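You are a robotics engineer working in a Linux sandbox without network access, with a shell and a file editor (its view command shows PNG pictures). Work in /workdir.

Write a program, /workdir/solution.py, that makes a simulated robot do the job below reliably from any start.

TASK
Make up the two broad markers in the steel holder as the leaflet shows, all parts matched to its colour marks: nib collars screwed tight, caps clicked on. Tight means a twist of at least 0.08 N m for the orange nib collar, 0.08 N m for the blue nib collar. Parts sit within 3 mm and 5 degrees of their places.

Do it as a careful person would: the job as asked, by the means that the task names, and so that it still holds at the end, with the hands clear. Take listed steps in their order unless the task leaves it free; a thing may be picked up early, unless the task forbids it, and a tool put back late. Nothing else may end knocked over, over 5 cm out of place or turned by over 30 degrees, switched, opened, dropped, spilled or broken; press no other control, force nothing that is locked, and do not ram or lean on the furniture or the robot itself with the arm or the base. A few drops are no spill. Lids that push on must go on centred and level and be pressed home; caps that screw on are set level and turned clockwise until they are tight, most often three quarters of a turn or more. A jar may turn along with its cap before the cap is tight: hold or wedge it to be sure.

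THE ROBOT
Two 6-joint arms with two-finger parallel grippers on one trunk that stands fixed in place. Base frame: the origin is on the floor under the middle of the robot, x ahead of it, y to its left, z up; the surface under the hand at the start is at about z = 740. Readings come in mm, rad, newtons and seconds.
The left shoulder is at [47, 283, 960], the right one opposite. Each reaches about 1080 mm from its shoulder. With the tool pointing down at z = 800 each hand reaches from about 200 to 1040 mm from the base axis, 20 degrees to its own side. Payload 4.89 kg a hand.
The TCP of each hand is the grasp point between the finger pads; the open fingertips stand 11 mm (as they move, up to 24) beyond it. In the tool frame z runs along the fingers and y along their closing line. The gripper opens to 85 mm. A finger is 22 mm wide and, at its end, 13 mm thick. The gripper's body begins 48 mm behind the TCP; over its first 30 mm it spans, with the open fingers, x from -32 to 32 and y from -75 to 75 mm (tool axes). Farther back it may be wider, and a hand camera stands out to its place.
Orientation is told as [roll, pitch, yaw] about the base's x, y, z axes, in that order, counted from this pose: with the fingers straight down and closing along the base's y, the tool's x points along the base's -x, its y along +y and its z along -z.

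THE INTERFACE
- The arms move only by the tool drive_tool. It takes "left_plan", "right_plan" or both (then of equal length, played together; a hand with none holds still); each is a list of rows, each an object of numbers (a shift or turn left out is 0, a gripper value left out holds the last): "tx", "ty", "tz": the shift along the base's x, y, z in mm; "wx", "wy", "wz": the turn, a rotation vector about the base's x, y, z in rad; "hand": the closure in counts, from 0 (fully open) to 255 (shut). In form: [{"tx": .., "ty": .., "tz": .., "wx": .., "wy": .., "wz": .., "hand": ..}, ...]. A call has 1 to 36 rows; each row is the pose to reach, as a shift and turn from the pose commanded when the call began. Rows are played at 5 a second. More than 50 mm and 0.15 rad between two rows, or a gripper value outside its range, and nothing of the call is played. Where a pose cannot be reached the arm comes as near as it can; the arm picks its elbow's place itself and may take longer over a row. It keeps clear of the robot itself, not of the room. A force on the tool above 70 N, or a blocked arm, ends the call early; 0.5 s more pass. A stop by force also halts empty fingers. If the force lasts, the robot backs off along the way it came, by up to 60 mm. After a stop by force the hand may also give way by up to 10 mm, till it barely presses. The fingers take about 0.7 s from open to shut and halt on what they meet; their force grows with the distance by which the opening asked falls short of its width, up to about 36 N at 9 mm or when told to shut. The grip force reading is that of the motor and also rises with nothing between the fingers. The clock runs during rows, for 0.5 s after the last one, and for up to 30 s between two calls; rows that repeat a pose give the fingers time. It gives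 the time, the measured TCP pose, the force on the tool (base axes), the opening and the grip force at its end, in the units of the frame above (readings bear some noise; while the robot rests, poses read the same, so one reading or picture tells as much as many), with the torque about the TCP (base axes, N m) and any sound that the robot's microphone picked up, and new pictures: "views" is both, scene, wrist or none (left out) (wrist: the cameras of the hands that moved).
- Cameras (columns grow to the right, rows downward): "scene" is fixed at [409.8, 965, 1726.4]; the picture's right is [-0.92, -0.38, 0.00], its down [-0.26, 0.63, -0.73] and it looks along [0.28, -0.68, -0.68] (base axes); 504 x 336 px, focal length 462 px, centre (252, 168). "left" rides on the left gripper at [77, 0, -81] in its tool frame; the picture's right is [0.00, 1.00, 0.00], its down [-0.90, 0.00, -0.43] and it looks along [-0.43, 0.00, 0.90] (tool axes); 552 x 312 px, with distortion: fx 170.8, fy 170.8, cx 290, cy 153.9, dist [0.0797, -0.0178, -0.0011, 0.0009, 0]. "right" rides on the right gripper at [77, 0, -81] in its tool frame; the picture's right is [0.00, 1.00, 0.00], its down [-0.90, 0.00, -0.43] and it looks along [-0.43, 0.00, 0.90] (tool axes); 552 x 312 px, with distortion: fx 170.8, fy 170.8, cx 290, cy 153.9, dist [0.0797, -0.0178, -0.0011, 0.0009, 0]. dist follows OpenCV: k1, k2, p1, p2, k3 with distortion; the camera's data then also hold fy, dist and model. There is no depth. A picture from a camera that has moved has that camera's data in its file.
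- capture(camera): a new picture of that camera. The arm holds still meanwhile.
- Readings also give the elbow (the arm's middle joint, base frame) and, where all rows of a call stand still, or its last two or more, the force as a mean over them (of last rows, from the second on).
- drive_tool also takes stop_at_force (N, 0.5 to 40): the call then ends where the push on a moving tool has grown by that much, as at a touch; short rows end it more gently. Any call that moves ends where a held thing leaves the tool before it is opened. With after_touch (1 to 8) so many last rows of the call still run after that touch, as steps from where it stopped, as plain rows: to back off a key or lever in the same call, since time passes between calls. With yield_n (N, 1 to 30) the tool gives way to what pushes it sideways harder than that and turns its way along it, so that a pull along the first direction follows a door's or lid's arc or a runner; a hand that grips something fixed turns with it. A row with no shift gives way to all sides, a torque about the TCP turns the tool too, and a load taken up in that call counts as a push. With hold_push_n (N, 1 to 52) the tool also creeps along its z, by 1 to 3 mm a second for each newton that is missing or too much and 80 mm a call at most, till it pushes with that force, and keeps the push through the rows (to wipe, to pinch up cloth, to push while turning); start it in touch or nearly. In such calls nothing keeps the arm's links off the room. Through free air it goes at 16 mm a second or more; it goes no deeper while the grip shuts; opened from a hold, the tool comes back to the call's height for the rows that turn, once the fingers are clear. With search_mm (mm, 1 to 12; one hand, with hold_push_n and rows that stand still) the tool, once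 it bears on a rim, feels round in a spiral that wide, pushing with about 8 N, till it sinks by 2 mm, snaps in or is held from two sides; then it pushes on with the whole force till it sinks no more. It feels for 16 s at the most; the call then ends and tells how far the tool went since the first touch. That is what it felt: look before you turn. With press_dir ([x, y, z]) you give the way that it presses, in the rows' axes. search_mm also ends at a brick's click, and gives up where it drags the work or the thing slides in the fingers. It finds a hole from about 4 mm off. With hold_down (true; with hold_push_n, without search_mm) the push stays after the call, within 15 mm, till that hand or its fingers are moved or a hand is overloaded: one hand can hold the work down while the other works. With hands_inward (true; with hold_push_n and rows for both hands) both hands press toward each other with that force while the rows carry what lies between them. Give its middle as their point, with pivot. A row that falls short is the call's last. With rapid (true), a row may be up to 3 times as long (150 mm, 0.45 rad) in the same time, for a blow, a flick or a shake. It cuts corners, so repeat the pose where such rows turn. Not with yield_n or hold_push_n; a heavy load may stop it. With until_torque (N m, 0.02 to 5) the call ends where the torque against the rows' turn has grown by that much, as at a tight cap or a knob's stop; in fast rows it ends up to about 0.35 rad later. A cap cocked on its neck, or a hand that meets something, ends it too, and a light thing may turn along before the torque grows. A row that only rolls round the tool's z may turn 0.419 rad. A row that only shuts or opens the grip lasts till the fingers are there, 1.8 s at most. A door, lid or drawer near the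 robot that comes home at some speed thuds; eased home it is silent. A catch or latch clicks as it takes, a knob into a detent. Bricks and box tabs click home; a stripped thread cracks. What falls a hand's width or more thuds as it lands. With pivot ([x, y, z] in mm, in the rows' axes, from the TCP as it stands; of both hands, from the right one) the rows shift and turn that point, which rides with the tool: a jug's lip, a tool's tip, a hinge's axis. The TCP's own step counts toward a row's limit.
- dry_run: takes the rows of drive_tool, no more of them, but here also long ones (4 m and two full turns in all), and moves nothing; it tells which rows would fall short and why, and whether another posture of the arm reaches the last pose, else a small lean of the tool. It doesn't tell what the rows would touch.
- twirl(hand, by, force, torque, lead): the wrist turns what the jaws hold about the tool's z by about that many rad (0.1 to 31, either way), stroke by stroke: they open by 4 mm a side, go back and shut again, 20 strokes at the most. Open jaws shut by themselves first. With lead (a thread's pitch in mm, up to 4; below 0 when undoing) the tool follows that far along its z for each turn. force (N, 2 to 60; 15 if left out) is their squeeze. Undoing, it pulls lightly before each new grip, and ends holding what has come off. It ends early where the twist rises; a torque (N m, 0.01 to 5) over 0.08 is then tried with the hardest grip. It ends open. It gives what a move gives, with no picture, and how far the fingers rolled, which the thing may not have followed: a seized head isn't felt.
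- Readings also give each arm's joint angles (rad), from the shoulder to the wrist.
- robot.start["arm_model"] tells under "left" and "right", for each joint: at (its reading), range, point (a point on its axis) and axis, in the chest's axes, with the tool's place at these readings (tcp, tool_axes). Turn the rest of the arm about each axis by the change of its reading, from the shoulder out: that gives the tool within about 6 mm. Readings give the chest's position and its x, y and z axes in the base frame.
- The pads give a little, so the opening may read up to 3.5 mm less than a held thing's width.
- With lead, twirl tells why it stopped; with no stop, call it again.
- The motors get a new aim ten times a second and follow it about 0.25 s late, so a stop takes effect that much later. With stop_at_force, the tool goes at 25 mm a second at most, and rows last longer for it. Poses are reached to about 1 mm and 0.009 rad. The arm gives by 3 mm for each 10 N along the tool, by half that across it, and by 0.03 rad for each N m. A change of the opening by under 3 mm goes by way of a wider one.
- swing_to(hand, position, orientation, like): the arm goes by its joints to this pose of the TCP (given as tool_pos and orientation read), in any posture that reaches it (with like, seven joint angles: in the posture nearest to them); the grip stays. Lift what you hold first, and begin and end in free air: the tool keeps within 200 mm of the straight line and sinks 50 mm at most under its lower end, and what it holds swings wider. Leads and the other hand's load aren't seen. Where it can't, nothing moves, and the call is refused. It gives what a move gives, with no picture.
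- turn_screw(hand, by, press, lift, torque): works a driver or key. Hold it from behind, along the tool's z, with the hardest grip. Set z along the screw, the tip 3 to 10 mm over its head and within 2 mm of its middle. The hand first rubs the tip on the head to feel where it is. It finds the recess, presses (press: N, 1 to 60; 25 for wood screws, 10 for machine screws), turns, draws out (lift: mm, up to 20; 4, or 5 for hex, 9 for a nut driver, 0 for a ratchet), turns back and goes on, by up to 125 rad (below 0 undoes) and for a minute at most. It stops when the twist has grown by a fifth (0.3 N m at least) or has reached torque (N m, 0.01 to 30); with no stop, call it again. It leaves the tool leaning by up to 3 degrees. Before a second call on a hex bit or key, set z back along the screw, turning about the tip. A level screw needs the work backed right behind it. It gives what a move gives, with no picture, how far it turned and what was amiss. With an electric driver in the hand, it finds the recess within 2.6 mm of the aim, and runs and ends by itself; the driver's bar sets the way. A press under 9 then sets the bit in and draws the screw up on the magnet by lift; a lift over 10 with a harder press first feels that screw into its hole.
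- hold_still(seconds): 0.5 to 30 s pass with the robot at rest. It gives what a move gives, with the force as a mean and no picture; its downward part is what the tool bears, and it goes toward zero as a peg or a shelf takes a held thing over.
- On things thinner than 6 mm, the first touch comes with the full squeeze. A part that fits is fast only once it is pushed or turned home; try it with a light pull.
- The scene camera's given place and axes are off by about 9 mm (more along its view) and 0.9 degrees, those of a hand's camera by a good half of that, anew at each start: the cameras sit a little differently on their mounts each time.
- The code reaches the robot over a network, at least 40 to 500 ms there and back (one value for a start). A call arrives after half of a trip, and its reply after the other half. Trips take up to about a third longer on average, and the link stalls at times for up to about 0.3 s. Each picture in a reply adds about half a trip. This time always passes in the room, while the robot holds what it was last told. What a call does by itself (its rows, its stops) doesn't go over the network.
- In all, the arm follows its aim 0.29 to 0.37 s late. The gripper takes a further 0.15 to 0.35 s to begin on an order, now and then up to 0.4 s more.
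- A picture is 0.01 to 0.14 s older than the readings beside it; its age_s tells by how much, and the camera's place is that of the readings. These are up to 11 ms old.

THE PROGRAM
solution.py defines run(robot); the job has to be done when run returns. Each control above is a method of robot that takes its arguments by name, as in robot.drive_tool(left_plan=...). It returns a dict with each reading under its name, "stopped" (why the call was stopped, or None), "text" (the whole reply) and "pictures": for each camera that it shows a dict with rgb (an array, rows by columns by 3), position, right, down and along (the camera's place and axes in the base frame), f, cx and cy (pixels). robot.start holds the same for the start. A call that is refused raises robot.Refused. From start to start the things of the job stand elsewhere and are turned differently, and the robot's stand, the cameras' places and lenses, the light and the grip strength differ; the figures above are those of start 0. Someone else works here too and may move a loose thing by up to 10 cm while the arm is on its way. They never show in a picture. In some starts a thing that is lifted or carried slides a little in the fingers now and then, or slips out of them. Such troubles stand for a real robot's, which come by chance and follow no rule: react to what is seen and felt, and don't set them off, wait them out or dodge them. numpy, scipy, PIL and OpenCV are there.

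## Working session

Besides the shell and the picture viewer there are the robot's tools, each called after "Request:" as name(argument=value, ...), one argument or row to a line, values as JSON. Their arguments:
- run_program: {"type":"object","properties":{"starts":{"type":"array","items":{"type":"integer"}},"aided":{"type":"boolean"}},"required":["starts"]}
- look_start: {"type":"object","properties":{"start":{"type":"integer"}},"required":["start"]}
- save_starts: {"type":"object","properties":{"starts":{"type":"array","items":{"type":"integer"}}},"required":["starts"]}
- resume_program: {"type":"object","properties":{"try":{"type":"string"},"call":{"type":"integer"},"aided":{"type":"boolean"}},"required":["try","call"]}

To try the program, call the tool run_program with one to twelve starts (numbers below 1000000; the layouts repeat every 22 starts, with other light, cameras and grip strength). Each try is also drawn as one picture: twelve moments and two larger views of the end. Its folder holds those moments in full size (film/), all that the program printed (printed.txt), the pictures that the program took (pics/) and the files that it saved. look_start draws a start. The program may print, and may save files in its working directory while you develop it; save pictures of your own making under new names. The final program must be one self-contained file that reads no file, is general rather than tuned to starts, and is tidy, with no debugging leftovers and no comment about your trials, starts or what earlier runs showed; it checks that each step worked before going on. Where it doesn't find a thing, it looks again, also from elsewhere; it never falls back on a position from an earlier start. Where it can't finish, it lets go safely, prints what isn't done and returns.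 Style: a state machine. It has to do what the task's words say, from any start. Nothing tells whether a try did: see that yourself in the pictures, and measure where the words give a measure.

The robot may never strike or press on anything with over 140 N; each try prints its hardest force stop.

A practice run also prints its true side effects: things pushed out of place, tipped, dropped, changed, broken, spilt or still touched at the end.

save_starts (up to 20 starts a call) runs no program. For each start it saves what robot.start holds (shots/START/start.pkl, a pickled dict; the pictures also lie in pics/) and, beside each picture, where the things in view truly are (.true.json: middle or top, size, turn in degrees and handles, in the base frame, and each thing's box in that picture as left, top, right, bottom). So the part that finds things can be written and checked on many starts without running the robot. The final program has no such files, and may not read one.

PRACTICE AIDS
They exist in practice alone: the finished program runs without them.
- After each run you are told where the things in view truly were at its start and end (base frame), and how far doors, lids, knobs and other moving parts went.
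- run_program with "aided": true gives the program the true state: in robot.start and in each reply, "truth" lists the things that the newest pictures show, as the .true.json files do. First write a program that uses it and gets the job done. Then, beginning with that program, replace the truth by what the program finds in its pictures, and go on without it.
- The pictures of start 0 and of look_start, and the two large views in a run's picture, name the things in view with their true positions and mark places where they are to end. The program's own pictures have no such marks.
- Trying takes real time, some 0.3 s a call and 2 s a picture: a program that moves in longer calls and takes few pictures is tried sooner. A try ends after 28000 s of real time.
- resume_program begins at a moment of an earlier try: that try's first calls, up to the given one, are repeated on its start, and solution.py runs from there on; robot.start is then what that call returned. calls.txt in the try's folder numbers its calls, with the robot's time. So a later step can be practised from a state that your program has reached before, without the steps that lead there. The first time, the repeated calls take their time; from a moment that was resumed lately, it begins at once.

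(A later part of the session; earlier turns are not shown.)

```bash
cd /workdir && cat src/a_head.py src/b_shapes.py
```

```text
"""Make up two broad markers in the steel holder: barrels, cartridges, nib collars, caps.

The hand cameras calibrate themselves on the holder and find the parts by fitting their shapes.
A state machine then takes the parts one by one in the leaflet's order. Lengths are in mm and
angles in rad. Poses are 4x4 matrices; a part's frame has its origin at the foot and z along its axis.
"""
import functools
import itertools
from dataclasses import dataclass, field

import cv2
import numpy as np
from scipy.optimize import least_squares
from scipy.spatial import ConvexHull
from scipy.spatial.transform import Rotation

SIDES = {"left": 1, "right": -1}
COLOURS = ("orange", "blue")
KINDS = ("barrel", "cartridge", "collar", "cap")
X, Y, Z = np.eye(3)
TOOL_DOWN = np.diag([-1.0, 1.0, -1.0])
TABLE_GUESS = 740.0


class Trouble(Exception):
    """A step did not work; the state machine decides how to go on."""


# ---------------------------------------------------------------- geometry

def unit(v):
    return v / np.linalg.norm(v, axis=-1, keepdims=True)


def turn(vector):
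    return cv2.Rodrigues(np.asarray(vector, float))[0]


def turn_vector(rotation):
    return Rotation.from_matrix(rotation).as_rotvec()


def frame(rotation=np.eye(3), origin=(0, 0, 0)):
    pose = np.eye(4)
    pose[:3, :3], pose[:3, 3] = rotation, origin
    return pose


def inverse(pose):
    return frame(pose[:3, :3].T, -pose[:3, :3].T @ pose[:3, 3])


def carry(pose, points):
    return np.asarray(points, float) @ pose[:3, :3].T + pose[:3, 3]


def shifted(pose, shift):
    return frame(pose[:3, :3], pose[:3, 3] + shift)


def turned(pose, vector, pivot):
    rotation = turn(vector)
    return frame(rotation, pivot - rotation @ pivot) @ pose


def angle_between(a, b):
    return np.arctan2(np.linalg.norm(np.cross(a, b)), np.dot(a, b))


def turn_onto(a, b):
    """The shortest turn that takes direction a to direction b, as a rotation vector."""
    axis = np.cross(a, b)
    return axis / max(np.linalg.norm(axis), 1e-9) * angle_between(a, b)


def circle(radius, corners=24):
    angles = np.arange(corners) * 2 * np.pi / corners
    return radius * np.c_[np.cos(angles), np.sin(angles)]


def rectangle(half_x, half_y, corner=0.0):
    """Corners of a rectangle, counter-clockwise, optionally cut off."""
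    quarter = [(half_x, half_y - corner), (half_x - corner, half_y)] if corner else [(half_x, half_y)]
    quarter = np.array(quarter, float)
    half = np.vstack([quarter, quarter[::-1] * (-1, 1)])
    return np.vstack([half, -half])


def prism(outline, low, high, top_outline=None):
    top_outline = outline if top_outline is None else top_outline
    return np.vstack([np.c_[outline, np.full(len(outline), low)], np.c_[top_outline, np.full(len(outline), high)]])


def box_corners(low, high):
    return np.array(list(itertools.product(*zip(low, high))), float)


# ---------------------------------------------------------------- shapes

HOLDER_TOP_HALF, BEVEL_DEPTH = (30.05, 72.9), 0.4
SOCKET_SPACING, SOCKET_HALF = 80.1, 16.77
MARK_X, MARK_HALF = -23.52, (4.14, 15.96)
BOARD_LEVEL, TABLE_LEVEL = -36.0, -44.0
BLOCK_X, BLOCK_LEVEL, SLOT_Y, SLOT_LEVEL = 115.0, -10.0, 32.0, -34.0
LEAFLET_HALF, LEAFLET_HEIGHT, LEAFLET_LEAN = (97.0, 212.0), 267.0, np.radians(30)
LEAFLET_PRINT = {"orange": [(-90, 69), (51, 116), (51, 100), (58, 40), (117, 129), (69, 204)],
                 "blue": [(-164, 69), (0, 109), (0, 93), (6, 33), (157, 128), (35, 199)]}
OUTLINE_INSET = 0.4  # the colour seems to end this far inside a part's surface
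OPENING_SPARE = 14.0
MOUNT_SPREAD = np.array([4.0, 4.0, 7.0, 0.007, 0.007, 0.007])


def fingertip(gap):
    """How far the fingertips stand beyond the TCP at an opening."""
    return np.sqrt(57.5 ** 2 - (gap / 2 - 5.7) ** 2) - 33.0


def finger_boxes(gap):
    """Boxes in the tool's frame that cover the fingers, their links and the palm."""
    tip, inner = fingertip(gap), gap / 2
    one_side = [((-11, inner, tip - 20), (11, inner + 9, tip)),
                ((-11, inner, tip - 38), (11, inner + 15, tip - 20)),
                ((-19, inner + 2, tip - 58), (19, inner + 32, tip - 38)),
                ((-20, 9, -85), (20, 63 + gap / 10, tip - 58))]
    mirrored = [((low[0], -high[1], low[2]), (high[0], -low[1], high[2])) for low, high in one_side]
    return one_side + mirrored + [((-32, -40, -90), (32, 40, -60))]


BODY_BOXES = [((-32, -40, -80), (32, 40, -48)), ((-66, -42, -150), (42, 42, -80)), ((42, -24, -125), (100, 24, -66))]


def hand_spheres(opening, closed):
    """Centres and radii of spheres that cover the hand while it closes from one opening to another."""
    tip, inner = fingertip(closed), opening / 2
    finger = [((-11, inner, tip - 38), (11, inner + 13, tip), 6, 0), ((-14, inner + 7, tip - 58), (14, inner + 28, tip - 42), 10, 4),
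              ((-16, 40, -85), (16, 58 + opening / 7, tip - 62), 14, 5)]
    boxes = finger + [((low[0], -high[1], low[2]), (high[0], -low[1], high[2]), *rest) for low, high, *rest in finger]
    spheres = []
    for low, high, spacing, radius in boxes + [(np.add(low, 4), np.add(high, -4), 19, 8) for low, high in BODY_BOXES]:
        grid = np.array(list(itertools.product(*(np.linspace(a, b, 2 + int((b - a) / spacing)) for a, b in zip(low, high)))))
        shell = grid[(np.isclose(grid, low) | np.isclose(grid, high)).any(1)]
        spheres.append(np.c_[shell, np.full(len(shell), radius)])
    return np.vstack(spheres)


class Shape:
    """One kind of part: convex pieces stacked from the foot up, in the part's colour or white."""

    def __init__(self, pieces, width, seat, entry, play, hold, labels=(), square=False, leans=(0, 90)):
        self.pieces, self.labels, self.width, self.square = pieces, labels, width, square
        self.seat, self.entry, self.play, self.hold, self.leans = seat, entry, play, hold, np.radians(leans)
        self.opening = width + OPENING_SPARE
        self.corners = np.vstack([corners for corners, _ in pieces])
        self.height = self.corners[:, 2].max()
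        self.middle = np.array([0, 0, self.height / 2])
        self.sample_surface(6.5 if width > 20 else 4.5)

    def sample_surface(self, spacing):
        """Spreads points over the outside, with normals, colours and weights that favour small pieces."""
        planes = [ConvexHull(corners).equations for corners, _ in self.pieces]

        def depths(points):
            return [np.c_[points, np.ones(len(points))] @ piece.T for piece in planes]

        across = np.arange(-3, 4) * spacing
        grid = np.array(list(itertools.product(across, across, np.arange(-0.3 * spacing, self.height + spacing, spacing))))
        found = []
        for (_, coloured), piece, depth in zip(self.pieces, planes, depths(grid)):
            near = np.abs(depth.max(1)) <= spacing / 2 + 1e-6
            normals = piece[depth[near].argmax(1), :3]
            points = grid[near] - depth[near].max(1)[:, None] * normals
            outside = np.all([depth.max(1) > 0 for depth in depths(points + 0.5 * normals)], 0)
            weight = 1 / outside.sum() ** 0.7 if coloured else 0.5 / outside.sum() ** 0.7
            found.append(np.c_[points, normals, np.full((len(points), 2), (coloured, weight))][outside])
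        found = np.vstack(found)
        self.points, self.normals, self.coloured = found[:, :3], found[:, 3:6], found[:, 6] > 0
        self.weights = found[:, 7] / found[:, 7].sum()
        for label in self.labels:
            self.coloured &= ~np.all((self.points > label.min(0) - 0.5) & (self.points < label.max(0) + 0.5), 1)

    def exposure(self, directions):
        """How much each surface point counts when seen from each of the directions."""
        above = self.points[:, 2] - self.pieces[0][0][-1, 2]
        slopes = directions[:, None, :2] / np.maximum(-directions[:, None, 2:], 1e-3)
        hidden = (above > 0) & (np.linalg.norm(self.points[:, :2] + slopes * above[:, None], axis=2) < self.width / 2)
        return np.maximum(directions @ self.normals.T, 0) * self.weights * ~hidden


def barrel_shape():
    label = np.array([(15.6, -10.1, 32.7), (15.6, 10.1, 32.7), (15.6, 10.1, 75.2), (15.6, -10.1, 75.2)])
    pieces = [(prism(rectangle(15.6, 15.6, 2), OUTLINE_INSET, 80.3), True), (prism(circle(9.7), 80.3, 90), False)]
    labels = [label @ turn(Z * quarter * np.pi / 2).T for quarter in range(4)]
    return Shape(pieces, 32, seat=-28, entry=28, play=20, hold=(34, 80), labels=labels, square=True)


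def collar_shape():
    pieces = [(prism(circle(14.2), OUTLINE_INSET, 24.6, circle(14.7)), True), (prism(circle(10.9), 24.6, 41.3, circle(10.3)), False),
              (prism(rectangle(2.8, 7.3), 41.3, 54), True)]
    return Shape(pieces, 30, seat=52, entry=20, play=7.5, hold=(0, 24), leans=(0, 90, 111))


# seat: height of the foot over the holder's top when in place; entry: how far it sinks from the first
# possible touch; play: how far over its seat it may stand once it has gone in; hold: the stretch of
# the axis that the pads may bear on; leans: how it can come to rest
SHAPES = {"barrel": barrel_shape(),
          "cartridge": Shape([(prism(circle(6.3), OUTLINE_INSET, 95.0), True)], 13, seat=-24, entry=86, play=20, hold=(30, 96)),
          "collar": collar_shape(),
          "cap": Shape([(prism(circle(14.7), OUTLINE_INSET, 37), True)], 30, seat=76.4, entry=30, play=3.5, hold=(0, 37))}


@dataclass(eq=False)
class Solid:
    """Something to keep clear of, taken as an upright prism with a rounded rectangular footprint."""
    centre: np.ndarray
    yaw: float
    half: tuple
    top: float
    rounding: float = 0.0

    def aside(self, points):
        """Horizontal distance of points from the footprint, negative inside."""
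        x, y = points[..., 0] - self.centre[0], points[..., 1] - self.centre[1]
        cos, sin = np.cos(self.yaw), np.sin(self.yaw)
        u = np.abs(cos * x + sin * y) - (self.half[0] - self.rounding)
        v = np.abs(cos * y - sin * x) - (self.half[1] - self.rounding)
        return np.hypot(np.maximum(u, 0), np.maximum(v, 0)) + np.minimum(np.maximum(u, v), 0) - self.rounding

    def distance(self, points):
        aside, above = self.aside(points), points[..., 2] - self.top
        return np.hypot(np.maximum(aside, 0), np.maximum(above, 0)) + np.minimum(np.maximum(aside, above), 0)

    def cover(self, points, margin):
        """The height at which points would keep a margin from the solid."""
        return np.where(self.aside(points) < margin, self.top + margin, 0)


class Leaflet(Solid):
    """The leaflet on its stand; its face leans back from the near side of the footprint."""

    def face_height(self, points):
        ahead = (points[..., :2] - self.centre[:2]) @ (np.cos(self.yaw), np.sin(self.yaw)) + self.half[0]
        return self.centre[2] + ahead / np.tan(LEAFLET_LEAN)

    def distance(self, points):
        return np.maximum(super().distance(points), (points[..., 2] - self.face_height(points)) * np.sin(LEAFLET_LEAN))

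    def cover(self, points, margin):
        return np.minimum(super().cover(points, margin), self.face_height(points) + margin / np.sin(LEAFLET_LEAN))


@dataclass(eq=False)
class Part:
    colour: str
    kind: str
    pose: np.ndarray = None
    views: list = field(default_factory=list)  # the pictures since it last moved
    last_place: np.ndarray = None
    seated: bool = False
    fastened: bool = False
    done: bool = False
    ends_known: bool = False
    searches: int = 0
    failures: int = 0

    def __str__(self):
        return f"{self.colour} {self.kind}"

    def lose(self):
        """Forgets where the part is, so that it is looked for afresh."""
        self.last_place = self.last_place if self.pose is None else self.middle
        self.pose, self.views, self.searches = None, [], 0
        self.seated = self.fastened = self.done = self.ends_known = False

    @property
    def shape(self):
        return SHAPES[self.kind]

    @property
    def middle(self):
        return carry(self.pose, self.shape.middle)

    @property
    def axis(self):
        return self.pose[:3, 2]

    @property
    def standing(self):
        return abs(self.axis[2]) > 0.99

    def solid(self):
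        corners = carry(self.pose, self.shape.corners)
        lead = self.pose[:3, 0] if self.standing else self.axis
        yaw = np.arctan2(lead[1], lead[0])
        flat = corners @ turn(Z * yaw)
        low, high = flat.min(0), flat.max(0)
        half = (high - low)[:2] / 2
        rounding = half.min() if self.standing and not self.shape.square else 1.0
        return Solid(turn(Z * yaw) @ (low + high) / 2, yaw, half, high[2], rounding)
```

```bash
cd /workdir && cat src/f_arm.py src/g_plan.py
```

```text
# ---------------------------------------------------------------- the arms

ROW_SHIFT, ROW_TURN, ROWS_PER_CALL = 42.0, 0.12, 34
ROLL_LIMIT, REACH_RESERVE = 2.9, 4.0
THREAD_PITCH, TIGHT_TORQUE = 3.0, 0.18


def tool_pose(position, yaw=0.0, lean=(0, 0, 0)):
    return frame(turn(lean) @ turn(Z * yaw) @ TOOL_DOWN, position)


def lean_and_yaw(tool):
    lean = turn_onto(-Z, tool[:3, 2])
    return lean, turn_vector(turn(-lean) @ tool[:3, :3] @ TOOL_DOWN)[2]


def blend(start, end, share):
    rotation = turn(turn_vector(end[:3, :3] @ start[:3, :3].T) * share) @ start[:3, :3]
    return frame(rotation, start[:3, 3] + share * (end[:3, 3] - start[:3, 3]))


def apart(start, end):
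    """The distance and the angle between two poses."""
    return np.linalg.norm(end[:3, 3] - start[:3, 3]), np.linalg.norm(turn_vector(end[:3, :3] @ start[:3, :3].T))


def paced(poses, speed=1.0):
    """One pose for each row along a chain of poses, starting and ending gently."""
    efforts = [max(shift / ROW_SHIFT, angle / ROW_TURN) + 1e-9 for shift, angle in map(apart, poses, poses[1:])]
    marks = np.r_[0, np.cumsum(efforts)]
    for count in itertools.count(1):
        rates = np.minimum(speed, np.minimum(0.4 * np.arange(1, count + 1), 0.2 * np.arange(count, 0, -1)))
        if rates.sum() >= marks[-1]:
            break
    places = np.interp(np.cumsum(rates) / rates.sum() * marks[-1], marks, np.arange(len(poses)))
    firsts = np.minimum(places.astype(int), len(poses) - 2)
    return [blend(poses[first], poses[first + 1], place - first) for first, place in zip(firsts, places)]


def arched(heights):
    """The lowest profile over the given heights that has no dips."""
    heights = np.maximum(heights, np.maximum(np.r_[heights[1:], heights[-1]], np.r_[heights[0], heights[:-1]]))
    return np.minimum(np.maximum.accumulate(heights), np.maximum.accumulate(heights[::-1])[::-1])


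class Arm:
    """One arm: its readings, its geometry and its moves."""

    def __init__(self, robot, side):
        self.robot, self.side, self.sign, self.camera = robot, side, SIDES[side], Camera()
        start, model = robot.start, robot.start["arm_model"][side]
        chest = frame(np.array(start["chest axes"]).T, start["chest position"])
        self.shoulder, _, _, elbow, forearm_end, knuckle, _ = carry(chest, model["point"])
        tcp, across, along = carry(chest, model["tcp"]), chest[:3, :3] @ model["axis"][1], chest[:3, :3] @ model["tool_axes"][2]
        self.hand_length = (tcp - knuckle) @ along
        self.wrist_length = np.linalg.norm(tcp - self.hand_length * along - knuckle)
        self.offset = (knuckle - self.shoulder) @ across
        self.upper, self.lower = (np.linalg.norm(np.cross(link, across)) for link in (elbow - self.shoulder, forearm_end - elbow))
        self.mount, self.bias = None, np.eye(4)
        self.held, self.grip, self.snapped = None, None, False
        self.read(start)
        self.aim = self.pose
        self.home = tool_pose((520, 470 * self.sign, 1010))

    def read(self, reply):
        rotation = Rotation.from_euler("xyz", reply[self.side + "_orientation"]).as_matrix() @ TOOL_DOWN
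        self.reading = frame(rotation, reply[self.side + "_tool_pos"])
        self.force, self.gap = np.array(reply[self.side + "_force"]), reply[self.side + "_finger_gap"]
        self.snapped |= any(line.startswith("heard") and "snap" in line for line in reply["text"].splitlines())
        return reply

    @property
    def pose(self):
        return self.reading @ self.bias

    def view(self, reply=None):
        """A picture of the hand camera. Its place tells the tool's pose more finely than the readings do."""
        reply = self.read(reply) if reply else self.send([np.eye(4)], relative=True, views="wrist")
        picture = reply["pictures"][self.side]
        if self.mount is None:
            self.mount = inverse(self.reading) @ camera_pose(picture)
        self.bias = inverse(self.reading) @ camera_pose(picture) @ inverse(self.mount)
        view = View(picture, self.camera, self.pose, self.gap)
        if self.held:
            self.held.pose = view.tool @ self.grip
            view.paint_out(view.free, self.held)
        return view

    @property
    def parked(self):
        return apart(self.aim, self.home)[0] < 30

    def spheres(self, opening=None):
        """Spheres in the tool's frame that cover the hand and what it holds."""
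        gaps = (self.gap, self.gap if opening is None else opening)
        points = carry(self.grip, np.r_[self.held.shape.corners, self.held.shape.points[::3]]) if self.held else np.zeros((0, 3))
        return np.r_[hand_spheres(max(gaps), min(gaps)), np.c_[points, np.full(len(points), 5.0)]]

    def posture(self, tools):
        """For an array of tool poses: the reach to spare, the last joint's angle, and spheres round the links."""
        along = tools[..., :3, 2]
        wrist = tools[..., :3, 3] - self.hand_length * along
        x, y, _ = np.moveaxis(wrist - self.shoulder, -1, 0)
        heading = np.arctan2(y, x) - np.arcsin(np.clip(self.offset / np.hypot(x, y), -1, 1))
        across = np.stack([-np.sin(heading), np.cos(heading), 0 * heading], -1)
        link = np.cross(along, across)
        singular = np.linalg.norm(link, axis=-1) < 0.35
        link = unit(link + 1e-9)
        knuckle = wrist - self.wrist_length * link
        end = knuckle - self.offset * across
        span = np.linalg.norm(end - self.shoulder, axis=-1, keepdims=True)
        outward = (end - self.shoulder) / span
        forward = (self.upper ** 2 - self.lower ** 2 + span ** 2) / (2 * span)
        elbow = self.shoulder + forward * outward + np.sqrt(np.maximum(self.upper ** 2 - forward ** 2, 0)) * np.cross(outward, across)
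        centres = [wrist + 70 * along, wrist, wrist - 40 * along, (wrist + knuckle) / 2, knuckle, knuckle - 30 * link, (knuckle + end) / 2]
        centres += [end + share * (elbow - end) for share in np.arange(6) / 8]
        spare = np.where(singular, -1.0, self.upper + self.lower - REACH_RESERVE - span[..., 0])
        roll = np.arctan2((tools[..., :3, 1] * link).sum(-1), -(tools[..., :3, 0] * link).sum(-1))
        return spare, roll, np.stack(centres, -2)

    def reaches(self, tools):
        spare, roll, _ = self.posture(tools)
        return (spare > 0) & (np.abs(roll) < ROLL_LIMIT)

    def row(self, start, pose):
        move = np.r_[pose[:3, 3] - start[:3, 3], turn_vector(pose[:3, :3] @ start[:3, :3].T)]
        return dict(zip(("tx", "ty", "tz", "wx", "wy", "wz"), map(float, move)))

    def send(self, poses, opening=None, relative=False, **options):
        """One call of drive_tool. Relative poses are corrections that leave the aim as it is."""
        rows = [self.row(np.eye(4) if relative else self.aim, pose) for pose in poses]
        if opening is not None:
            rows[0]["hand"] = int(np.clip((85.2 - opening) / 0.3347, 0, 255))
        reply = self.read(self.robot.drive_tool(**{self.side + "_plan": rows}, **options))
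        if reply["stopped"] or "hold_push_n" in options or "out of reach" in reply["text"]:
            self.aim = self.pose
        elif not relative:
            self.aim = poses[-1]
        if self.held and self.gap < 5:
            raise Trouble(f"the {self.held} left the fingers")
        return reply

    def follow(self, poses, opening=None, **options):
        """Plays one pose per row, in as many calls as it takes; returns why it was stopped, if it was."""
        while poses:
            within = [apart(self.aim, pose)[1] < 1.9 for pose in poses[:ROWS_PER_CALL]]
            count = within.index(False) if False in within else len(within)
            reply = self.send(poses[:count] + poses[count - 1:count], opening, **options)
            if reply["stopped"] or "out of reach" in reply["text"]:
                return reply["stopped"] or "out of reach"
            poses = poses[count:]
        return None

    def move(self, *legs, opening=None, speed=1.0):
        """Moves along chains of poses, slowing down between one chain and the next."""
        poses, start = [], self.aim
        for leg in legs:
            poses += paced([start, *leg], speed)
            start = poses[-1]
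        stopped = self.follow(poses, opening)
        if stopped:
            raise Trouble(f"the {self.side} arm was stopped: {stopped}")

    def feel(self, target, force, speed=0.12):
        """Moves straight to a pose until something resists; tells whether it touched."""
        return bool(self.follow(paced([self.aim, target], speed), stop_at_force=force))

    def settle(self, target, within=1.0, point=(0, 0, 0)):
        """Goes slowly to a pose near by and corrects by the readings until a point on the tool is in place."""
        if apart(self.aim, target)[0] > 0.5 or apart(self.aim, target)[1] > 0.005:
            self.move([target], speed=0.25)
        for attempt in range(7):
            error, angle = carry(target, point) - carry(self.pose, point), apart(self.pose, target)[1]
            if np.linalg.norm(error * (1, 1, 0.5)) < within + 0.1 * attempt and angle < 0.015:
                break
            rotation = turn_vector(target[:3, :3] @ self.pose[:3, :3].T) * (angle > 0.008)
            shift = error - np.cross(rotation, target[:3, :3] @ point)
            self.send([frame(turn(0.6 * rotation), 0.6 * shift)], relative=True)

    def relieve(self):
        """Backs off upward until the tool no longer presses."""
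        for _ in range(4):
            if self.force[2] < 2.0:
                break
            self.send([frame(origin=Z * min(0.3 * self.force[2], 8))] * 3, relative=True)
        self.aim = self.pose

    def push(self, force, **options):
        """Presses straight down with a force, then backs off till it barely touches."""
        self.send([np.eye(4)] * 5, relative=True, hold_push_n=force, press_dir=[0, 0, -1], **options)
        self.relieve()

    def twirl(self, angle):
        """Turns what is between the fingers clockwise; tells whether it became tight."""
        reply = self.read(self.robot.twirl(hand=self.side, by=float(angle), force=20, torque=TIGHT_TORQUE, lead=THREAD_PITCH))
        self.aim = self.pose
        return "rose to the torque" in reply["text"]

    def set_fingers(self, opening):
        self.held = None
        self.send([np.eye(4)], opening, relative=True)

    def route(self, goal, solids, spheres, margin=16.0):
        """A chain of poses from above the present pose to above the goal that clears all solids, or None."""
        start = self.aim
        nest = np.array([690.0, 230.0 * self.sign, max(start[2, 3], goal[2, 3])])
        detour = [start, frame(start[:3, :3], nest), frame(goal[:3, :3], nest), goal]
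        for keys, extra_turn in itertools.product(([start, goal], detour), (0, 1)):
            poses = []
            for first, last in zip(keys, keys[1:]):
                (lean, yaw), (last_lean, last_yaw) = lean_and_yaw(first), lean_and_yaw(last)
                swing = (last_yaw - yaw + np.pi) % (2 * np.pi) - np.pi
                swing -= extra_turn * 2 * np.pi * np.sign(swing) * (abs(swing) > 1e-6)
                steps = 2 + int(max(apart(first, last)[0] / 15, (abs(swing) + np.linalg.norm(last_lean - lean)) / 0.1))
                poses += [tool_pose(first[:3, 3] + share * (last - first)[:3, 3], yaw + share * swing, lean + share * (last_lean - lean))
                          for share in np.linspace(0, 1, steps)]
            poses = np.array(poses)
            poses[:, 2, 3] = arched(poses[:, 2, 3] + self.lifts(poses, spheres, solids, margin))
            spare, roll, _ = self.posture(poses)
            if spare.min() > -2 and np.abs(roll[1:]).max() < ROLL_LIMIT + 0.1 and np.abs(np.diff(roll)).max() < 1:
                return list(poses)
        return None

    def body(self, tools, spheres):
        """Centres and radii of the spheres of the hand and the links at each of the tool poses."""
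        links = self.posture(tools)[2]
        hand = spheres[:, :3] @ np.swapaxes(tools[:, :3, :3], 1, 2) + tools[:, None, :3, 3]
        return np.concatenate([hand, links], 1), np.r_[spheres[:, 3], np.full(links.shape[1], 52.0)]

    def lifts(self, tools, spheres, solids, margin):
        """How far each of the tool poses must be raised to pass over the solids."""
        centres, radii = self.body(tools, spheres)
        return np.max([(solid.cover(centres, radii + margin) - centres[..., 2]).max(1) for solid in solids], 0, initial=0)

    def clearance(self, tools, spheres, solids):
        """The least distance between the arm and the solids at each of the tool poses, up to 30 mm."""
        centres, radii = self.body(tools, spheres)
        least, lowest = np.full(len(tools), 30.0), (centres[..., 2] - radii).min(0)
        for solid in solids:
            low = lowest < solid.top + 30
            if low.any():
                least = np.minimum(least, (solid.distance(centres[:, low]) - radii[low]).min(1))
        return least


# ---------------------------------------------------------------- planning

LEAST_CLEARANCE, STEEPEST_LEAN, LEG_COST = 2.4, np.radians(92), 4.0


@functools.cache
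def grips_for(kind):
    """Ways to hold a kind of part across its axis: its poses in the tool's frame, and a cost for each."""
    shape = SHAPES[kind]
    tip, stations = fingertip(shape.width), np.arange(shape.hold[0] + 0.5, shape.hold[1], 1.0)
    grips, costs = [], []
    for degrees in range(-165, 181, 15):
        rotation = turn(Y * np.radians(180 - degrees))
        depths = (0,) if degrees % 180 == 0 else (-5, -2, 1, 4, 7, 10, 14, 19)
        for depth, height in itertools.product(depths, np.arange(shape.hold[0] - 2, shape.hold[1] + 3, 5 if depths[0] else 2)):
            grip = frame(rotation, Z * (tip - depth) - rotation @ Z * height)
            line = carry(grip, stations[:, None] * Z)
            inside = np.min([11 - np.abs(line[:, 0]), tip - line[:, 2], line[:, 2] - tip + 37], 0)
            surface = carry(grip, shape.points)
            crowded = any(((surface > np.add(low, -4)) & (surface < np.add(high, 4))).all(1).any() for low, high in BODY_BOXES)
            length, bite = (inside > 0).sum(), inside.max()
            if length >= 7 and bite > 2 and not crowded:
                grips.append(grip)
                costs.append((max(24 - length, 0) / 9) ** 2 + (max(8 - bite, 0) / 4) ** 2)
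    return np.array(grips), np.array(costs)


def line_up(tool, grip, pose, square):
    """The tool pose near the given one at which a part held with this grip lies in the pose."""
    held = tool @ grip
    rotation = turn(turn_onto(held[:3, 2], pose[:3, 2])) @ held[:3, :3]
    if square:
        spin = np.arctan2(*(rotation[:, 0] @ pose[:3, :3])[1::-1])
        rotation = rotation @ turn(-Z * ((spin + np.pi / 4) % (np.pi / 2) - np.pi / 4))
    return frame(rotation, pose[:3, 3]) @ inverse(grip)


def between_pads(grip, shape):
    """The nearest grip that flat pads allow: the part's axis lies in the plane midway between them."""
    rotation = turn(Y * np.arctan2(grip[0, 2], grip[2, 2]))
    return frame(rotation, carry(grip, shape.middle) * (1, 0, 1) - rotation @ shape.middle)


class Site:
    """A pose of a part, with the cost for each arm and grip to take it there or leave it there.

    Costs start as lower bounds; the clearance is added only for the grips that the search asks about."""

    def __init__(self, pose, shape, grips, arms, solids, lift):
        self.pose, self.arms, self.solids = pose, arms, solids
        self.spheres = hand_spheres(shape.opening, shape.width)
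        if shape.square:
            spins = np.arange(4) * np.pi / 2
        elif abs(pose[2, 2]) > 0.99:
            spins = np.arange(24) * np.pi / 12
        else:
            spins = np.arctan2(pose[2, 1], pose[2, 0]) + np.array([0, np.pi])
        self.tools = np.array([pose @ frame(turn(Z * spin)) for spin in spins]) @ np.linalg.inv(grips)[:, None]
        lean = np.arccos(np.clip(-self.tools[..., 2, 2], -1, 1))
        tips = self.tools[..., 2, 3] + fingertip(shape.width) * self.tools[..., 2, 2] - 11 * np.abs(self.tools[..., 2, 0])
        floor = max(solid.top for solid in solids if solid.aside(carry(pose, shape.middle)) < 0 and solid.top < pose[2, 3] + 1)
        usable = (lean < STEEPEST_LEAN) & (np.abs(self.tools[..., 2, 1]) < 0.26) & (tips > floor + LEAST_CLEARANCE)
        raised = self.tools.copy()
        raised[..., 2, 3] += lift
        self.costs = []
        for arm in arms:
            spare, roll, _ = arm.posture(self.tools)
            spare = np.minimum(spare, arm.posture(raised)[0])
            cost = (lean / 0.8) ** 2 + (np.maximum(25 - spare, 0) / 20) ** 2 + 0.05 * roll ** 2 + np.maximum(np.abs(roll) - 2.3, 0) * 2
            self.costs.append(np.where(usable & (spare > 0) & (np.abs(roll) < ROLL_LIMIT), cost, np.inf))
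        self.costs = np.array(self.costs)
        self.least, self.checked = self.costs.min(2), np.zeros((len(arms), len(grips)), bool)

    def check(self, arm, grip):
        costs = self.costs[arm, grip]
        possible = np.isfinite(costs)
        clearance = self.arms[arm].clearance(self.tools[grip, possible], self.spheres, self.solids)
        costs[possible] += np.where(clearance > LEAST_CLEARANCE, 3 / np.maximum(clearance - 1.4, 1), np.inf)
        self.least[arm, grip], self.checked[arm, grip] = costs.min(), True

    def tool(self, arm, grip):
        return self.tools[grip, self.costs[arm, grip].argmin()]


@dataclass
class Leg:
    """One move of a part from where it is to its seat, or to a resting place on the way."""
    arm: Arm
    grip: np.ndarray
    take: np.ndarray
    leave: np.ndarray
    rest: np.ndarray
    cost: float


def cheapest_chain(first, rests, last, grip_costs):
    """The cheapest way from the first site to the last by up to two rests, as (cost, hops).

    Each hop is an arm, a grip and the site that it leads to. With no last site any rest will do."""
    tables = np.array([site.least for site in rests]).reshape(-1, *first.least.shape)
    onward = [last.least if last else tables.min(0, initial=np.inf)]
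    choices = [None if last else tables.argmin(0)]
    for _ in range(2 if rests and last else 0):
        totals = tables + (tables + onward[-1] + grip_costs + LEG_COST).min((1, 2))[:, None, None]
        onward.append(totals.min(0))
        choices.append(totals.argmin(0))
    totals = [(first.least + table + grip_costs).min() for table in onward]
    hops, site = [], first
    for level in range(int(np.argmin(totals)), -1, -1):
        arm, grip = np.unravel_index((site.least + onward[level] + grip_costs).argmin(), site.least.shape)
        site = last if choices[level] is None else rests[choices[level][arm, grip]]
        hops.append((arm, grip, site))
    return min(totals), hops


class Planner:
    """Chooses the arm, the grip and, where one grip won't do, the resting places for a part."""

    def __init__(self, scene, arms):
        self.scene, self.arms = scene, arms

    def resting_poses(self, part):
        scene, shape = self.scene, part.shape
        places = itertools.product(range(-45, 131, 15), [y for y in range(-330, 331, 15) if not 178 < abs(y) < 285])
        places = carry(scene.holder.pose, [(x, y, 0) for x, y in places])
        places[:, 2] = scene.level(places)
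        room = np.min([solid.aside(places) for solid in scene.solids([part])[2:]], 0)
        poses = scene.slots() if part.kind == "cartridge" else []
        poses = [pose for pose in poses if all(other is part or other.pose is None or apart(other.pose, pose)[0] > 20 for other in scene.parts)]
        for arm in self.arms:
            merit = np.minimum(room, 110) - 0.2 * np.linalg.norm(places[:, :2] - (700, 170 * arm.sign), axis=1)
            merit += scene.random.exponential(10.0 * max(part.failures - 1, 0), len(places))
            place = places[np.where(room > shape.height / 2 + 12, merit, -np.inf).argmax()]
            stands = [] if part.kind == "cartridge" else [(0, 0), (np.pi / 4, 0)][:1 + shape.square]
            for yaw, lean in stands + [(yaw, np.pi / 2) for yaw in np.arange(8) * np.pi / 4]:
                rotation = turn(Z * yaw) @ turn(Y * lean)
                poses.append(frame(rotation, place + (shape.width / 2 * Z - rotation @ shape.middle if lean else 0)))
        return poses

    def plan(self, part, to_seat=True):
        """The next leg for a part that rests somewhere or is in a hand, or None."""
        shape, solids = part.shape, self.scene.solids([part])
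        grips, grip_costs = grips_for(part.kind)
        grip_costs = grip_costs + self.scene.random.exponential(2.0 * max(part.failures - 1, 0), len(grips))  # no rut after failures
        holding = next((arm for arm in self.arms if arm.held is part), None)
        if holding:
            grips, grip_costs = np.r_[[between_pads(holding.grip, shape)], grips], np.r_[0, grip_costs]
        first = Site(part.pose, shape, grips, self.arms, solids, 70)
        if holding:
            first.least[:], first.checked[:] = np.inf, True
            first.least[self.arms.index(holding), 0] = 0
        last = Site(self.scene.release_pose(part), shape, grips, self.arms, self.scene.round_seat(part), shape.entry + 20) if to_seat else None
        cost, hops = self.search(first, [], last, grip_costs) if last else (np.inf, [])
        if cost > LEG_COST + 3:
            rests = [Site(pose, shape, grips, self.arms, solids, 70) for pose in self.resting_poses(part)]
            cost, hops = self.search(first, rests, last, grip_costs)
        if not np.isfinite(cost):
            return None
        arm, grip, site = hops[0]
        return Leg(self.arms[arm], grips[grip], first.tool(arm, grip), site.tool(arm, grip), None if site is last else site.pose, cost)

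    @staticmethod
    def search(first, rests, last, grip_costs):
        while True:
            cost, hops = cheapest_chain(first, rests, last, grip_costs)
            starts = [first] + [site for _, _, site in hops]
            pending = [(site, arm, grip) for start, (arm, grip, end) in zip(starts, hops) for site in (start, end) if not site.checked[arm, grip]]
            if not pending or not np.isfinite(cost):
                return cost, hops
            for site, arm, grip in pending:
                if not site.checked[arm, grip]:
                    site.check(arm, grip)
```

```bash
cd /workdir && cat src/h_crew.py src/i_job.py
```

```text
# ---------------------------------------------------------------- moving about and looking

BLANKET = Solid(np.zeros(3), 0.0, (3000, 3000), TABLE_GUESS + 110)  # covers whatever may stand unseen on the table
VIEW_LEANS = [0 * X] + [size * turn(Z * k * np.pi / 4) @ X for size in (0.35, 0.7) for k in range(8)]
VIEW_TURNS = np.array([tool_pose((0, 0, 0), k * np.pi / 8, lean) for k in range(16) for lean in VIEW_LEANS])


class Crew:
    """Both arms at the table. One moves at a time, and each picture keeps the scene up to date."""

    def __init__(self, robot, scene):
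        self.scene, self.arms = scene, [Arm(robot, side) for side in SIDES]
        for arm in self.arms:
            scene.take_in(arm.view(robot.start))

    def obstacles(self, arm):
        if self.scene.holder is None:
            return [BLANKET]
        return self.scene.solids([arm.held]) + [BLANKET] * bool(self.scene.missing())

    def travel(self, arm, goal, opening=None):
        """Parks the other arm, then takes this one up, across and down to a pose."""
        for other in self.arms:
            if other is not arm:
                self.park(other)
        self.fly(arm, goal, opening)

    def park(self, arm):
        if not arm.parked:
            self.fly(arm, arm.home)

    def fly(self, arm, goal, opening=None):
        chain = arm.route(goal, self.obstacles(arm), arm.spheres(opening))
        if chain is None:
            raise Trouble(f"the {arm.side} arm finds no free way")
        if apart(arm.aim, chain[0])[0] > 2:
            arm.move(chain[:1], speed=0.25)
        arm.move(chain[1:], [goal], opening=opening)

    def hover(self, arm, pose, opening=None):
        """Takes the hand to the lowest place over a pose where it is clear of everything."""
        spheres = arm.spheres() if opening is None else hand_spheres(opening, opening)
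        lift = arm.lifts(pose[None], spheres, self.obstacles(arm), 10.0)[0]
        self.travel(arm, shifted(pose, Z * lift), opening)

    def look(self, arm):
        view = arm.view()
        self.scene.take_in(view)
        return view

    def look_at(self, point, bearing, elevation, distance, arms=None):
        """Takes a picture of a point from the given direction, or from as near to that as an arm gets."""
        wanted = point + distance * turn(Z * bearing) @ turn(-Y * elevation) @ X
        options = []
        for arm, retreat in itertools.product(arms or self.arms, range(0, 241, 30)):
            eye = wanted + retreat * unit(arm.shoulder + (300, 0, 150) - wanted)
            cameras, tools = VIEW_TURNS @ arm.mount, VIEW_TURNS.copy()
            tools[:, :3, 3] = eye - cameras[:, :3, 3]
            sight = unit(point - eye) @ cameras[:, :3, :3]
            spare, roll, _ = arm.posture(tools)
            costs = (sight[:, 0] / 0.4) ** 2 + ((sight[:, 1] + 0.1) / 0.25) ** 2 + 4 * (1 + tools[:, 2, 2]) + 0.1 * roll ** 2
            costs += retreat / 20 + arm.parked + np.abs(eye[1] - arm.shoulder[1]) / 200
            usable = np.flatnonzero((spare > 10) & (np.abs(roll) < ROLL_LIMIT - 0.1) & (sight[:, 2] > 0.7))
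            options += [(costs[k], arm, tools[k]) for k in usable[np.argsort(costs[usable])[:12]]]
        for _, arm, tool in sorted(options, key=lambda option: option[0]):
            spheres, solids = arm.spheres(), self.obstacles(arm)
            if arm.clearance(tool[None], spheres, solids)[0] > 18 and arm.route(tool, solids, spheres):
                self.travel(arm, tool)
                return self.look(arm)
        raise Trouble("no arm can look there")


# ---------------------------------------------------------------- the job

SWEEP = [(720, 230), (880, 200), (880, -200), (720, -230), (700, 0), (760, 460), (760, -460), (1000, 0)]
CALIBRATION_VIEWS = [(1.5, 0.8), (0, 0.7), (0, 1.3), (-1.4, 1.15), (-2.5, 1.15)]  # bearing and elevation
SEARCH_ORDER = ("cartridge", "barrel", "cap", "collar")
POKES = [(0, 0), (1.8, 0), (-1.8, 0), (0, 1.6), (0, -1.6), (3.6, 0), (-3.6, 0)]  # along the pads and across them
CLICK_FORCES = (16, 22, 28)
SEATED_WITHIN, PLAIN_END = 1.8, 0.12
PAD_MIDDLE = 12 * Z
# what may become of a held part: slides down, swings between the pads, and how much better that must fit
MISHAPS = [([0], [0], 0.0), (range(-3, 31, 3), [0], 0.04), (range(0, 31, 3), (-0.06, 0.06), 0.14),
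           (range(0, 31, 3), np.arange(-6, 7) * 0.07, 0.3)]
TROUBLE_BUDGET, FAILURE_BUDGET = 30, 8


class Job:
    """The state machine. Each state is a method that does one step, checks it and returns the next state."""

    def __init__(self, robot):
        self.robot, self.scene = robot, Scene()
        self.crew = Crew(robot, self.scene)
        self.planner = Planner(self.scene, self.crew.arms)
        self.part = self.leg = self.arm = None
        self.calibrated = False
        self.troubles = 0

    def run(self):
        state = self.survey
        while state:
            try:
                state = state()
            except (Trouble, self.robot.Refused) as trouble:
                print(f"{state.__name__}: {trouble}")
                self.troubles += 1
                state = self.after_trouble(state)
        undone = [str(part) for part in self.scene.parts if not part.done]
        print("not done: " + ", ".join(undone) if undone else "both markers are made up")

    def after_trouble(self, state):
        ending = {self.give_up: self.let_go, self.let_go: self.finish, self.finish: None}
        return ending.get(state, self.recover if self.troubles <= TROUBLE_BUDGET else self.give_up)

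    # ------------------------------------------------------------ finding things

    def survey(self):
        """Looks over the table until the holder is found."""
        views = []
        for x, y in SWEEP:
            views.append(self.crew.look_at(np.array([x, y, TABLE_GUESS]), np.pi, 1.25, 360))
            self.scene.holder = spot_holder(views) if len(views) >= 4 else None
            if self.scene.holder:
                return self.calibrate
        print("the holder is nowhere to be seen")
        return self.give_up

    def calibrate(self):
        """Views the holder from all round with each camera, to fix its place and the cameras' mounts."""
        holder = self.scene.holder
        for arm in sorted(self.crew.arms, key=lambda arm: arm.parked):
            for bearing, elevation in CALIBRATION_VIEWS:
                self.crew.look_at(holder.place[:3], np.pi + bearing * arm.sign, elevation, 225, [arm])
        views = self.scene.parts[0].views
        shares = fit_mounts(holder, views)[-2 * len(CALIBRATION_VIEWS):]
        if np.median(shares.reshape(2, -1), 1).min() < 0.45:
            self.scene.holder = None
            raise Trouble("the holder does not fit the pictures")
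        self.calibrated = True
        for side in (0, 1, -1):
            if side:
                views = views + [self.crew.look_at(carry(holder.pose, (380, 150 * side, 60)), np.pi, 0.5, 520)]
            if self.scene.find_leaflet(views):
                break
        return self.locate

    def locate(self):
        """Finds the parts whose places are unknown, from new viewpoints as long as one is missing."""
        for part in sorted(self.scene.missing(), key=lambda part: SEARCH_ORDER.index(part.kind)):
            if len(part.views) >= 2:
                self.scene.find_part(part, part.views)
        if not self.scene.missing():
            return self.choose
        part = self.scene.missing()[0]
        if part.searches == 3 and part in self.due():
            share, pose = self.scene.fit_in_seat(part, part.views)
            if share > 0.55:
                self.scene.set_in_seat(part, pose)
                return self.choose
        spots = [((x, y, TABLE_GUESS), np.pi, 1.3, 290) for x, y in SWEEP]
        if part.last_place is not None:
            spots = [((*part.last_place[:2], TABLE_GUESS), np.pi + bearing, 1.2, 290) for bearing in (0, 1.6, -1.6)] + spots
        if part.searches >= len(spots):
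            print(f"the {part} is nowhere to be seen")
            return self.give_up
        part.searches += 1
        self.crew.look_at(*spots[part.searches - 1])
        return self.locate

    def examine(self):
        """Looks at a cap's ends until it is plain which of them is the open one."""
        cap, scene = self.part, self.scene
        ends = sorted([outward for outward in (cap.axis, -cap.axis) if outward[2] > -0.5], key=lambda outward: outward[0])
        for swing, outward in itertools.product((0, 0.5, -0.5), ends):
            upward = outward[2] > 0.7
            self.crew.look_at(cap.middle, swing + (np.pi if upward else np.arctan2(*outward[1::-1])), 1.3 if upward else 0.7, 175)
            if scene.missing():
                return self.locate
            scene.refine(cap, cap.views, scene.solids([cap]))
            if abs(scene.open_end(cap)) > PLAIN_END:
                break
        if scene.open_end(cap) < 0:
            cap.pose = cap.pose @ frame(turn(X * np.pi), Z * cap.shape.height)
        cap.ends_known = True
        return self.choose

    # ------------------------------------------------------------ moving a part

    def choose(self):
        """Picks the next part in the leaflet's order and plans how to take it."""
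        if self.scene.missing():
            return self.locate
        if not self.due():
            return self.finish
        for part in sorted(self.due(), key=lambda part: (not part.seated, part.failures)):
            self.part = part
            if part.failures > FAILURE_BUDGET:
                return self.give_up
            if part.seated:
                return self.inspect
            if part.kind == "cap" and not part.ends_known:
                return self.examine
            if self.adopt(self.planner.plan(part)):
                return self.approach
        return self.make_room

    def due(self):
        """The parts that are still to do in the leaflet's present step."""
        waiting = [part for part in self.scene.parts if not part.done]
        return [part for part in waiting if part.kind == waiting[0].kind]

    def adopt(self, leg):
        if leg:
            self.leg, self.arm = leg, leg.arm
        return bool(leg)

    def make_room(self):
        """Moves the nearest loose part out of the way of one that can't be taken."""
        blocked = self.part
        blocked.failures += 1
        others = [part for part in self.scene.parts if not part.seated and part is not blocked]
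        for part in sorted(others, key=lambda part: np.linalg.norm(part.middle - blocked.middle))[:2]:
            if self.adopt(self.planner.plan(part, to_seat=False)):
                self.part = part
                return self.approach
        blocked.lose()
        raise Trouble(f"there is no way to take the {blocked}")

    def approach(self):
        """Brings the open hand over the part and aims the grip by two close pictures."""
        arm, part, leg, scene = self.arm, self.part, self.leg, self.scene
        planned, views = part.pose, []
        back = -leg.take[:3, 2] if arm.reaches(shifted(leg.take, 40 * Z - 70 * leg.take[:3, 2])) else Z
        for distance in (70, 0):
            self.crew.hover(arm, shifted(leg.take, distance * back), part.shape.opening)
            views.append(self.crew.look(arm))
            if scene.missing():
                return self.locate
            if scene.refine(part, views, scene.solids([part])) < 0.45:
                part.lose()
                raise Trouble(f"the {part} does not fit the close picture")
            leg.take = line_up(leg.take, leg.grip, part.pose, part.shape.square)
        if part.kind == "cap" and part.ends_known and scene.open_end(part) < -PLAIN_END:
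            part.ends_known = False
            raise Trouble(f"the {part} lies the other way round")
        for other in scene.parts:
            if other is not part and not other.seated and np.linalg.norm(other.middle - part.middle) < 130:
                scene.refine(other, other.views, scene.solids([other]))
        spheres = hand_spheres(part.shape.opening, part.shape.width)
        if apart(planned, part.pose)[0] > 10 or arm.clearance(leg.take[None], spheres, scene.solids([part]))[0] < 1.2:
            raise Trouble(f"the planned grip no longer suits the {part}")
        return self.grasp

    def grasp(self):
        """Lowers the fingers round the part and shuts them."""
        arm, part, take = self.arm, self.part, self.leg.take
        arm.settle(shifted(take, Z * (arm.aim[2, 3] - take[2, 3])), 1.5)
        if arm.feel(take, 5):
            part.lose()
            raise Trouble(f"the hand touched something on the way down to the {part}")
        arm.settle(take)
        arm.set_fingers(0)
        if abs(arm.gap - part.shape.width) > 3.5:
            gap = arm.gap
            arm.set_fingers(part.shape.opening)
            part.lose()
            raise Trouble(f"the fingers shut to {gap:.0f} mm instead of on the {part}")
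        grip = inverse(arm.pose) @ part.pose
        arm.grip = line_up(np.eye(4), grip, between_pads(grip, part.shape), part.shape.square) @ grip
        arm.held, arm.snapped = part, False
        return self.transfer

    def see_grip(self, view, drops, swings):
        """Fits the held part to a picture, trying slides and swings; returns the share that fits, and the grip."""
        across, grip = view.tool[:3, 1], self.arm.grip
        guesses = [shifted(view.tool @ turned(grip, Y * swing, PAD_MIDDLE), -drop * Z) for drop in drops for swing in swings]
        share, pose = best_fit(self.part, guesses, [view], (0.2, 1, 4, 0, 0.05 * any(swings), 0), solids=self.scene.fixtures(),
                               axes=np.c_[np.cross(across, Z), across, Z], grip_point=carry(view.tool, PAD_MIDDLE))
        return share, inverse(view.tool) @ pose

    def update_grip(self, view):
        """Checks how the part lies in the fingers; returns how far it has slid."""
        old, corners, score = self.arm.grip, self.part.shape.corners, -1.0
        for drops, swings, handicap in MISHAPS:
            if score + handicap < 0.85:
                share, grip = self.see_grip(view, drops, swings)
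                if share - handicap > score:
                    score, new = share - handicap, grip
        old = shifted(old, Y * np.clip(new[1, 3] - old[1, 3], -1.5, 1.5))
        slide = np.linalg.norm(carry(new, corners) - carry(old, corners), axis=1).max()
        self.arm.grip = new if slide > 2.0 else old
        self.part.pose = view.tool @ self.arm.grip
        return slide

    def destination(self):
        """The tool's pose for letting go, and how far above it the part may first touch."""
        part, rest = self.part, self.leg.rest
        if rest is None:
            goal = self.scene.release_pose(part)
            entry = part.shape.entry + self.scene.seat(part)[2, 3] - goal[2, 3]
        else:
            goal, entry = rest, max(self.scene.level(rest[:3, 3]) - rest[2, 3], 0)
        return line_up(self.leg.leave, self.arm.grip, goal, part.shape.square), entry

    def transfer(self):
        """Carries the part near its destination, where one picture shows both the grip and the seat."""
        arm, part, scene = self.arm, self.part, self.scene
        target, entry = self.destination()
        aside = -40 * unit(target[:3, 0] * (1, 1, 0) - 1e-6 * X) * (self.leg.rest is None)
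        self.crew.hover(arm, shifted(target, Z * (entry + 25) + aside))
        view = self.crew.look(arm)
        if self.update_grip(view) > 4:
            print(f"the {part} has slid in the fingers")
            if not self.adopt(part in self.due() and self.planner.plan(part) or self.planner.plan(part, to_seat=False)):
                raise Trouble(f"the {part} can't be put down as it is held")
        if self.leg.rest is None:
            found = scene.track_holder(view)
            if part.kind != "barrel":
                found |= scene.track_barrel(part.colour, [view])
            if not found:
                return self.seek_holder
        return self.lower

    def seek_holder(self):
        """Looks for the holder from above and from either side."""
        for bearing in (0, 0.9, -0.9):
            view = self.crew.look_at(self.scene.holder.place[:3], np.pi + bearing, 1.1, 280, [self.arm])
            if self.scene.track_holder(view, reach=40):
                return self.lower
        raise Trouble("the holder is not seen where it was")

    def lower(self):
        """Lowers the part by feel. Where it lands on a rim, it feels round for the opening.

        A cartridge would swing in the fingers if rubbed on the rim, so it is set down again a little aside."""
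        arm, part, to_seat = self.arm, self.part, self.leg.rest is None
        target, entry = self.destination()
        floor, play = (self.scene.seat(part), part.shape.play) if to_seat else (self.leg.rest, 5.0)
        slender = part.kind == "cartridge"
        bottom, above = target[2, 3] - (0 if slender and to_seat else 4), shifted(target, Z * (entry + 4))
        self.crew.travel(arm, shifted(target, Z * (entry + 25)))
        if arm.feel(above, 4):
            raise Trouble(f"the {part} touched something too soon")
        for attempt, aside in enumerate([(0, 0)] if entry == 0 else POKES if slender else [(0, 0)] * 2):
            if slender or attempt == 0:
                if attempt:
                    arm.move([shifted(arm.aim, Z * (above[2, 3] - arm.aim[2, 3]))], speed=0.2)
                arm.settle(shifted(above, np.c_[np.cross(target[:3, 1], Z), target[:3, 1]] @ aside), 0.45, arm.grip[:3, 3])
            else:
                arm.push(10, search_mm=4)
            if arm.aim[2, 3] > bottom:
                arm.feel(shifted(arm.aim, Z * (bottom - arm.aim[2, 3])), 4, speed=0.055)
            arm.relieve()
            part.pose = arm.pose @ arm.grip
            if part.pose[2, 3] - floor[2, 3] < play or arm.snapped:
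                return self.click if to_seat and part.kind == "cap" else self.release
        raise Trouble(f"the {part} stopped {part.pose[2, 3] - floor[2, 3]:.0f} mm too high")

    def click(self):
        """Pushes the cap home, harder and harder, until it is heard to snap."""
        for force in CLICK_FORCES:
            if not self.arm.snapped:
                self.arm.push(force)
        return self.release

    def release(self):
        arm, part = self.arm, self.part
        arm.set_fingers(part.shape.opening)
        part.views, part.seated = [], self.leg.rest is None
        if not part.seated:
            part.pose = self.scene.rested(part)
        part.fastened = part.kind in ("barrel", "cartridge") or part.kind == "cap" and arm.snapped
        return self.inspect if part.seated else self.choose

    # ------------------------------------------------------------ making fast

    def inspect(self):
        """Measures how the part stands in its seat and decides whether it needs more work."""
        part, scene = self.part, self.scene
        middle = carry(scene.seat(part), Z * (part.shape.height - 25))
        outward, views = np.sign(middle[1] - scene.holder.place[1]), []
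        for bearings in ((0, 0.9), (0.45, 1.6)):
            views += [self.crew.look_at(middle, np.pi - bearing * outward, 0.75, 185) for bearing in bearings]
            share, pose = scene.fit_in_seat(part, views)
            if share > 0.55:
                break
        if share < 0.42:
            part.lose()
            raise Trouble(f"the {part} is not in its seat")
        scene.set_in_seat(part, pose)
        part.done = part.fastened and scene.over_seat(part) < SEATED_WITHIN
        if part.done:
            return self.choose
        part.failures += 1
        if part.failures > FAILURE_BUDGET:
            return self.give_up
        return self.screw if part.kind == "collar" else self.press

    def over_part(self, height, opening):
        """Brings a hand, pointing straight down, over the seated part; returns the pose at a height over its foot."""
        pose = tool_pose((*self.scene.seat(self.part)[:2, 3], self.part.pose[2, 3] + height))
        able = [arm for arm in self.crew.arms if arm.reaches(shifted(pose, Z * 70))]
        if not able:
            raise Trouble(f"no arm reaches the {self.part} from above")
        self.arm = min(able, key=lambda arm: arm.parked)
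        self.crew.hover(self.arm, pose, opening)
        self.arm.settle(self.arm.aim)
        return pose

    def screw(self):
        """Turns the collar clockwise until the twist shows that it is tight."""
        part = self.part
        pose = self.over_part(30, part.shape.opening)
        if self.arm.feel(pose, 5):
            raise Trouble(f"the hand touched something on the way down to the {part}")
        self.arm.settle(pose)
        turns = max(self.scene.over_seat(part), 0) / THREAD_PITCH + 0.75
        part.fastened = self.arm.twirl(2 * np.pi * min(turns, 4))
        self.arm.set_fingers(part.shape.opening)
        return self.inspect

    def press(self):
        """Presses the part home with the shut fingertips."""
        part = self.part
        pose = self.over_part(part.shape.height + fingertip(0), 1.0)
        self.arm.snapped = False
        self.arm.feel(shifted(pose, -4 * Z), 4)
        self.arm.push(CLICK_FORCES[-1] if part.kind == "cap" else 8)
        part.fastened = True
        return self.inspect

    # ------------------------------------------------------------ trouble and ending

    def recover(self):
        """Takes stock after a step that failed."""
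        if not self.calibrated:
            return self.survey
        arm, part = self.arm, self.part
        if arm is None:
            return self.locate
        part.failures += 1
        if arm.held and arm.gap < 5:
            part.pose = arm.pose @ arm.grip
            arm.set_fingers(part.shape.opening)
            over_seat = self.leg.rest is None and np.linalg.norm((part.pose - self.scene.seat(part))[:2, 3]) < 10
            if over_seat:
                return self.release
            part.lose()
        arm.relieve()
        if not arm.held:
            return self.choose
        if part.failures > FAILURE_BUDGET:
            return self.give_up
        if part.failures % 2 == 0:
            part.ends_known = False
            self.adopt(self.planner.plan(part, to_seat=False))
        return self.transfer

    def give_up(self):
        """Takes what a hand still holds to a free spot."""
        arm = self.arm
        if arm and arm.held and self.adopt(self.planner.plan(arm.held, to_seat=False)):
            self.crew.travel(arm, shifted(self.leg.leave, Z * 45))
        return self.let_go

    def let_go(self):
        """Sets it down on whatever is under it."""
        arm = self.arm
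        if arm and arm.held:
            opening, arm.held = arm.held.shape.opening, None
            if arm.gap > 5:
                arm.feel(shifted(arm.aim, Z * (TABLE_GUESS - arm.aim[2, 3])), 4)
            arm.set_fingers(opening)
        return self.finish

    def finish(self):
        for arm in sorted(self.crew.arms, key=lambda arm: arm is not self.arm):
            self.crew.park(arm)
        return None


def run(robot):
    Job(robot).run()
```

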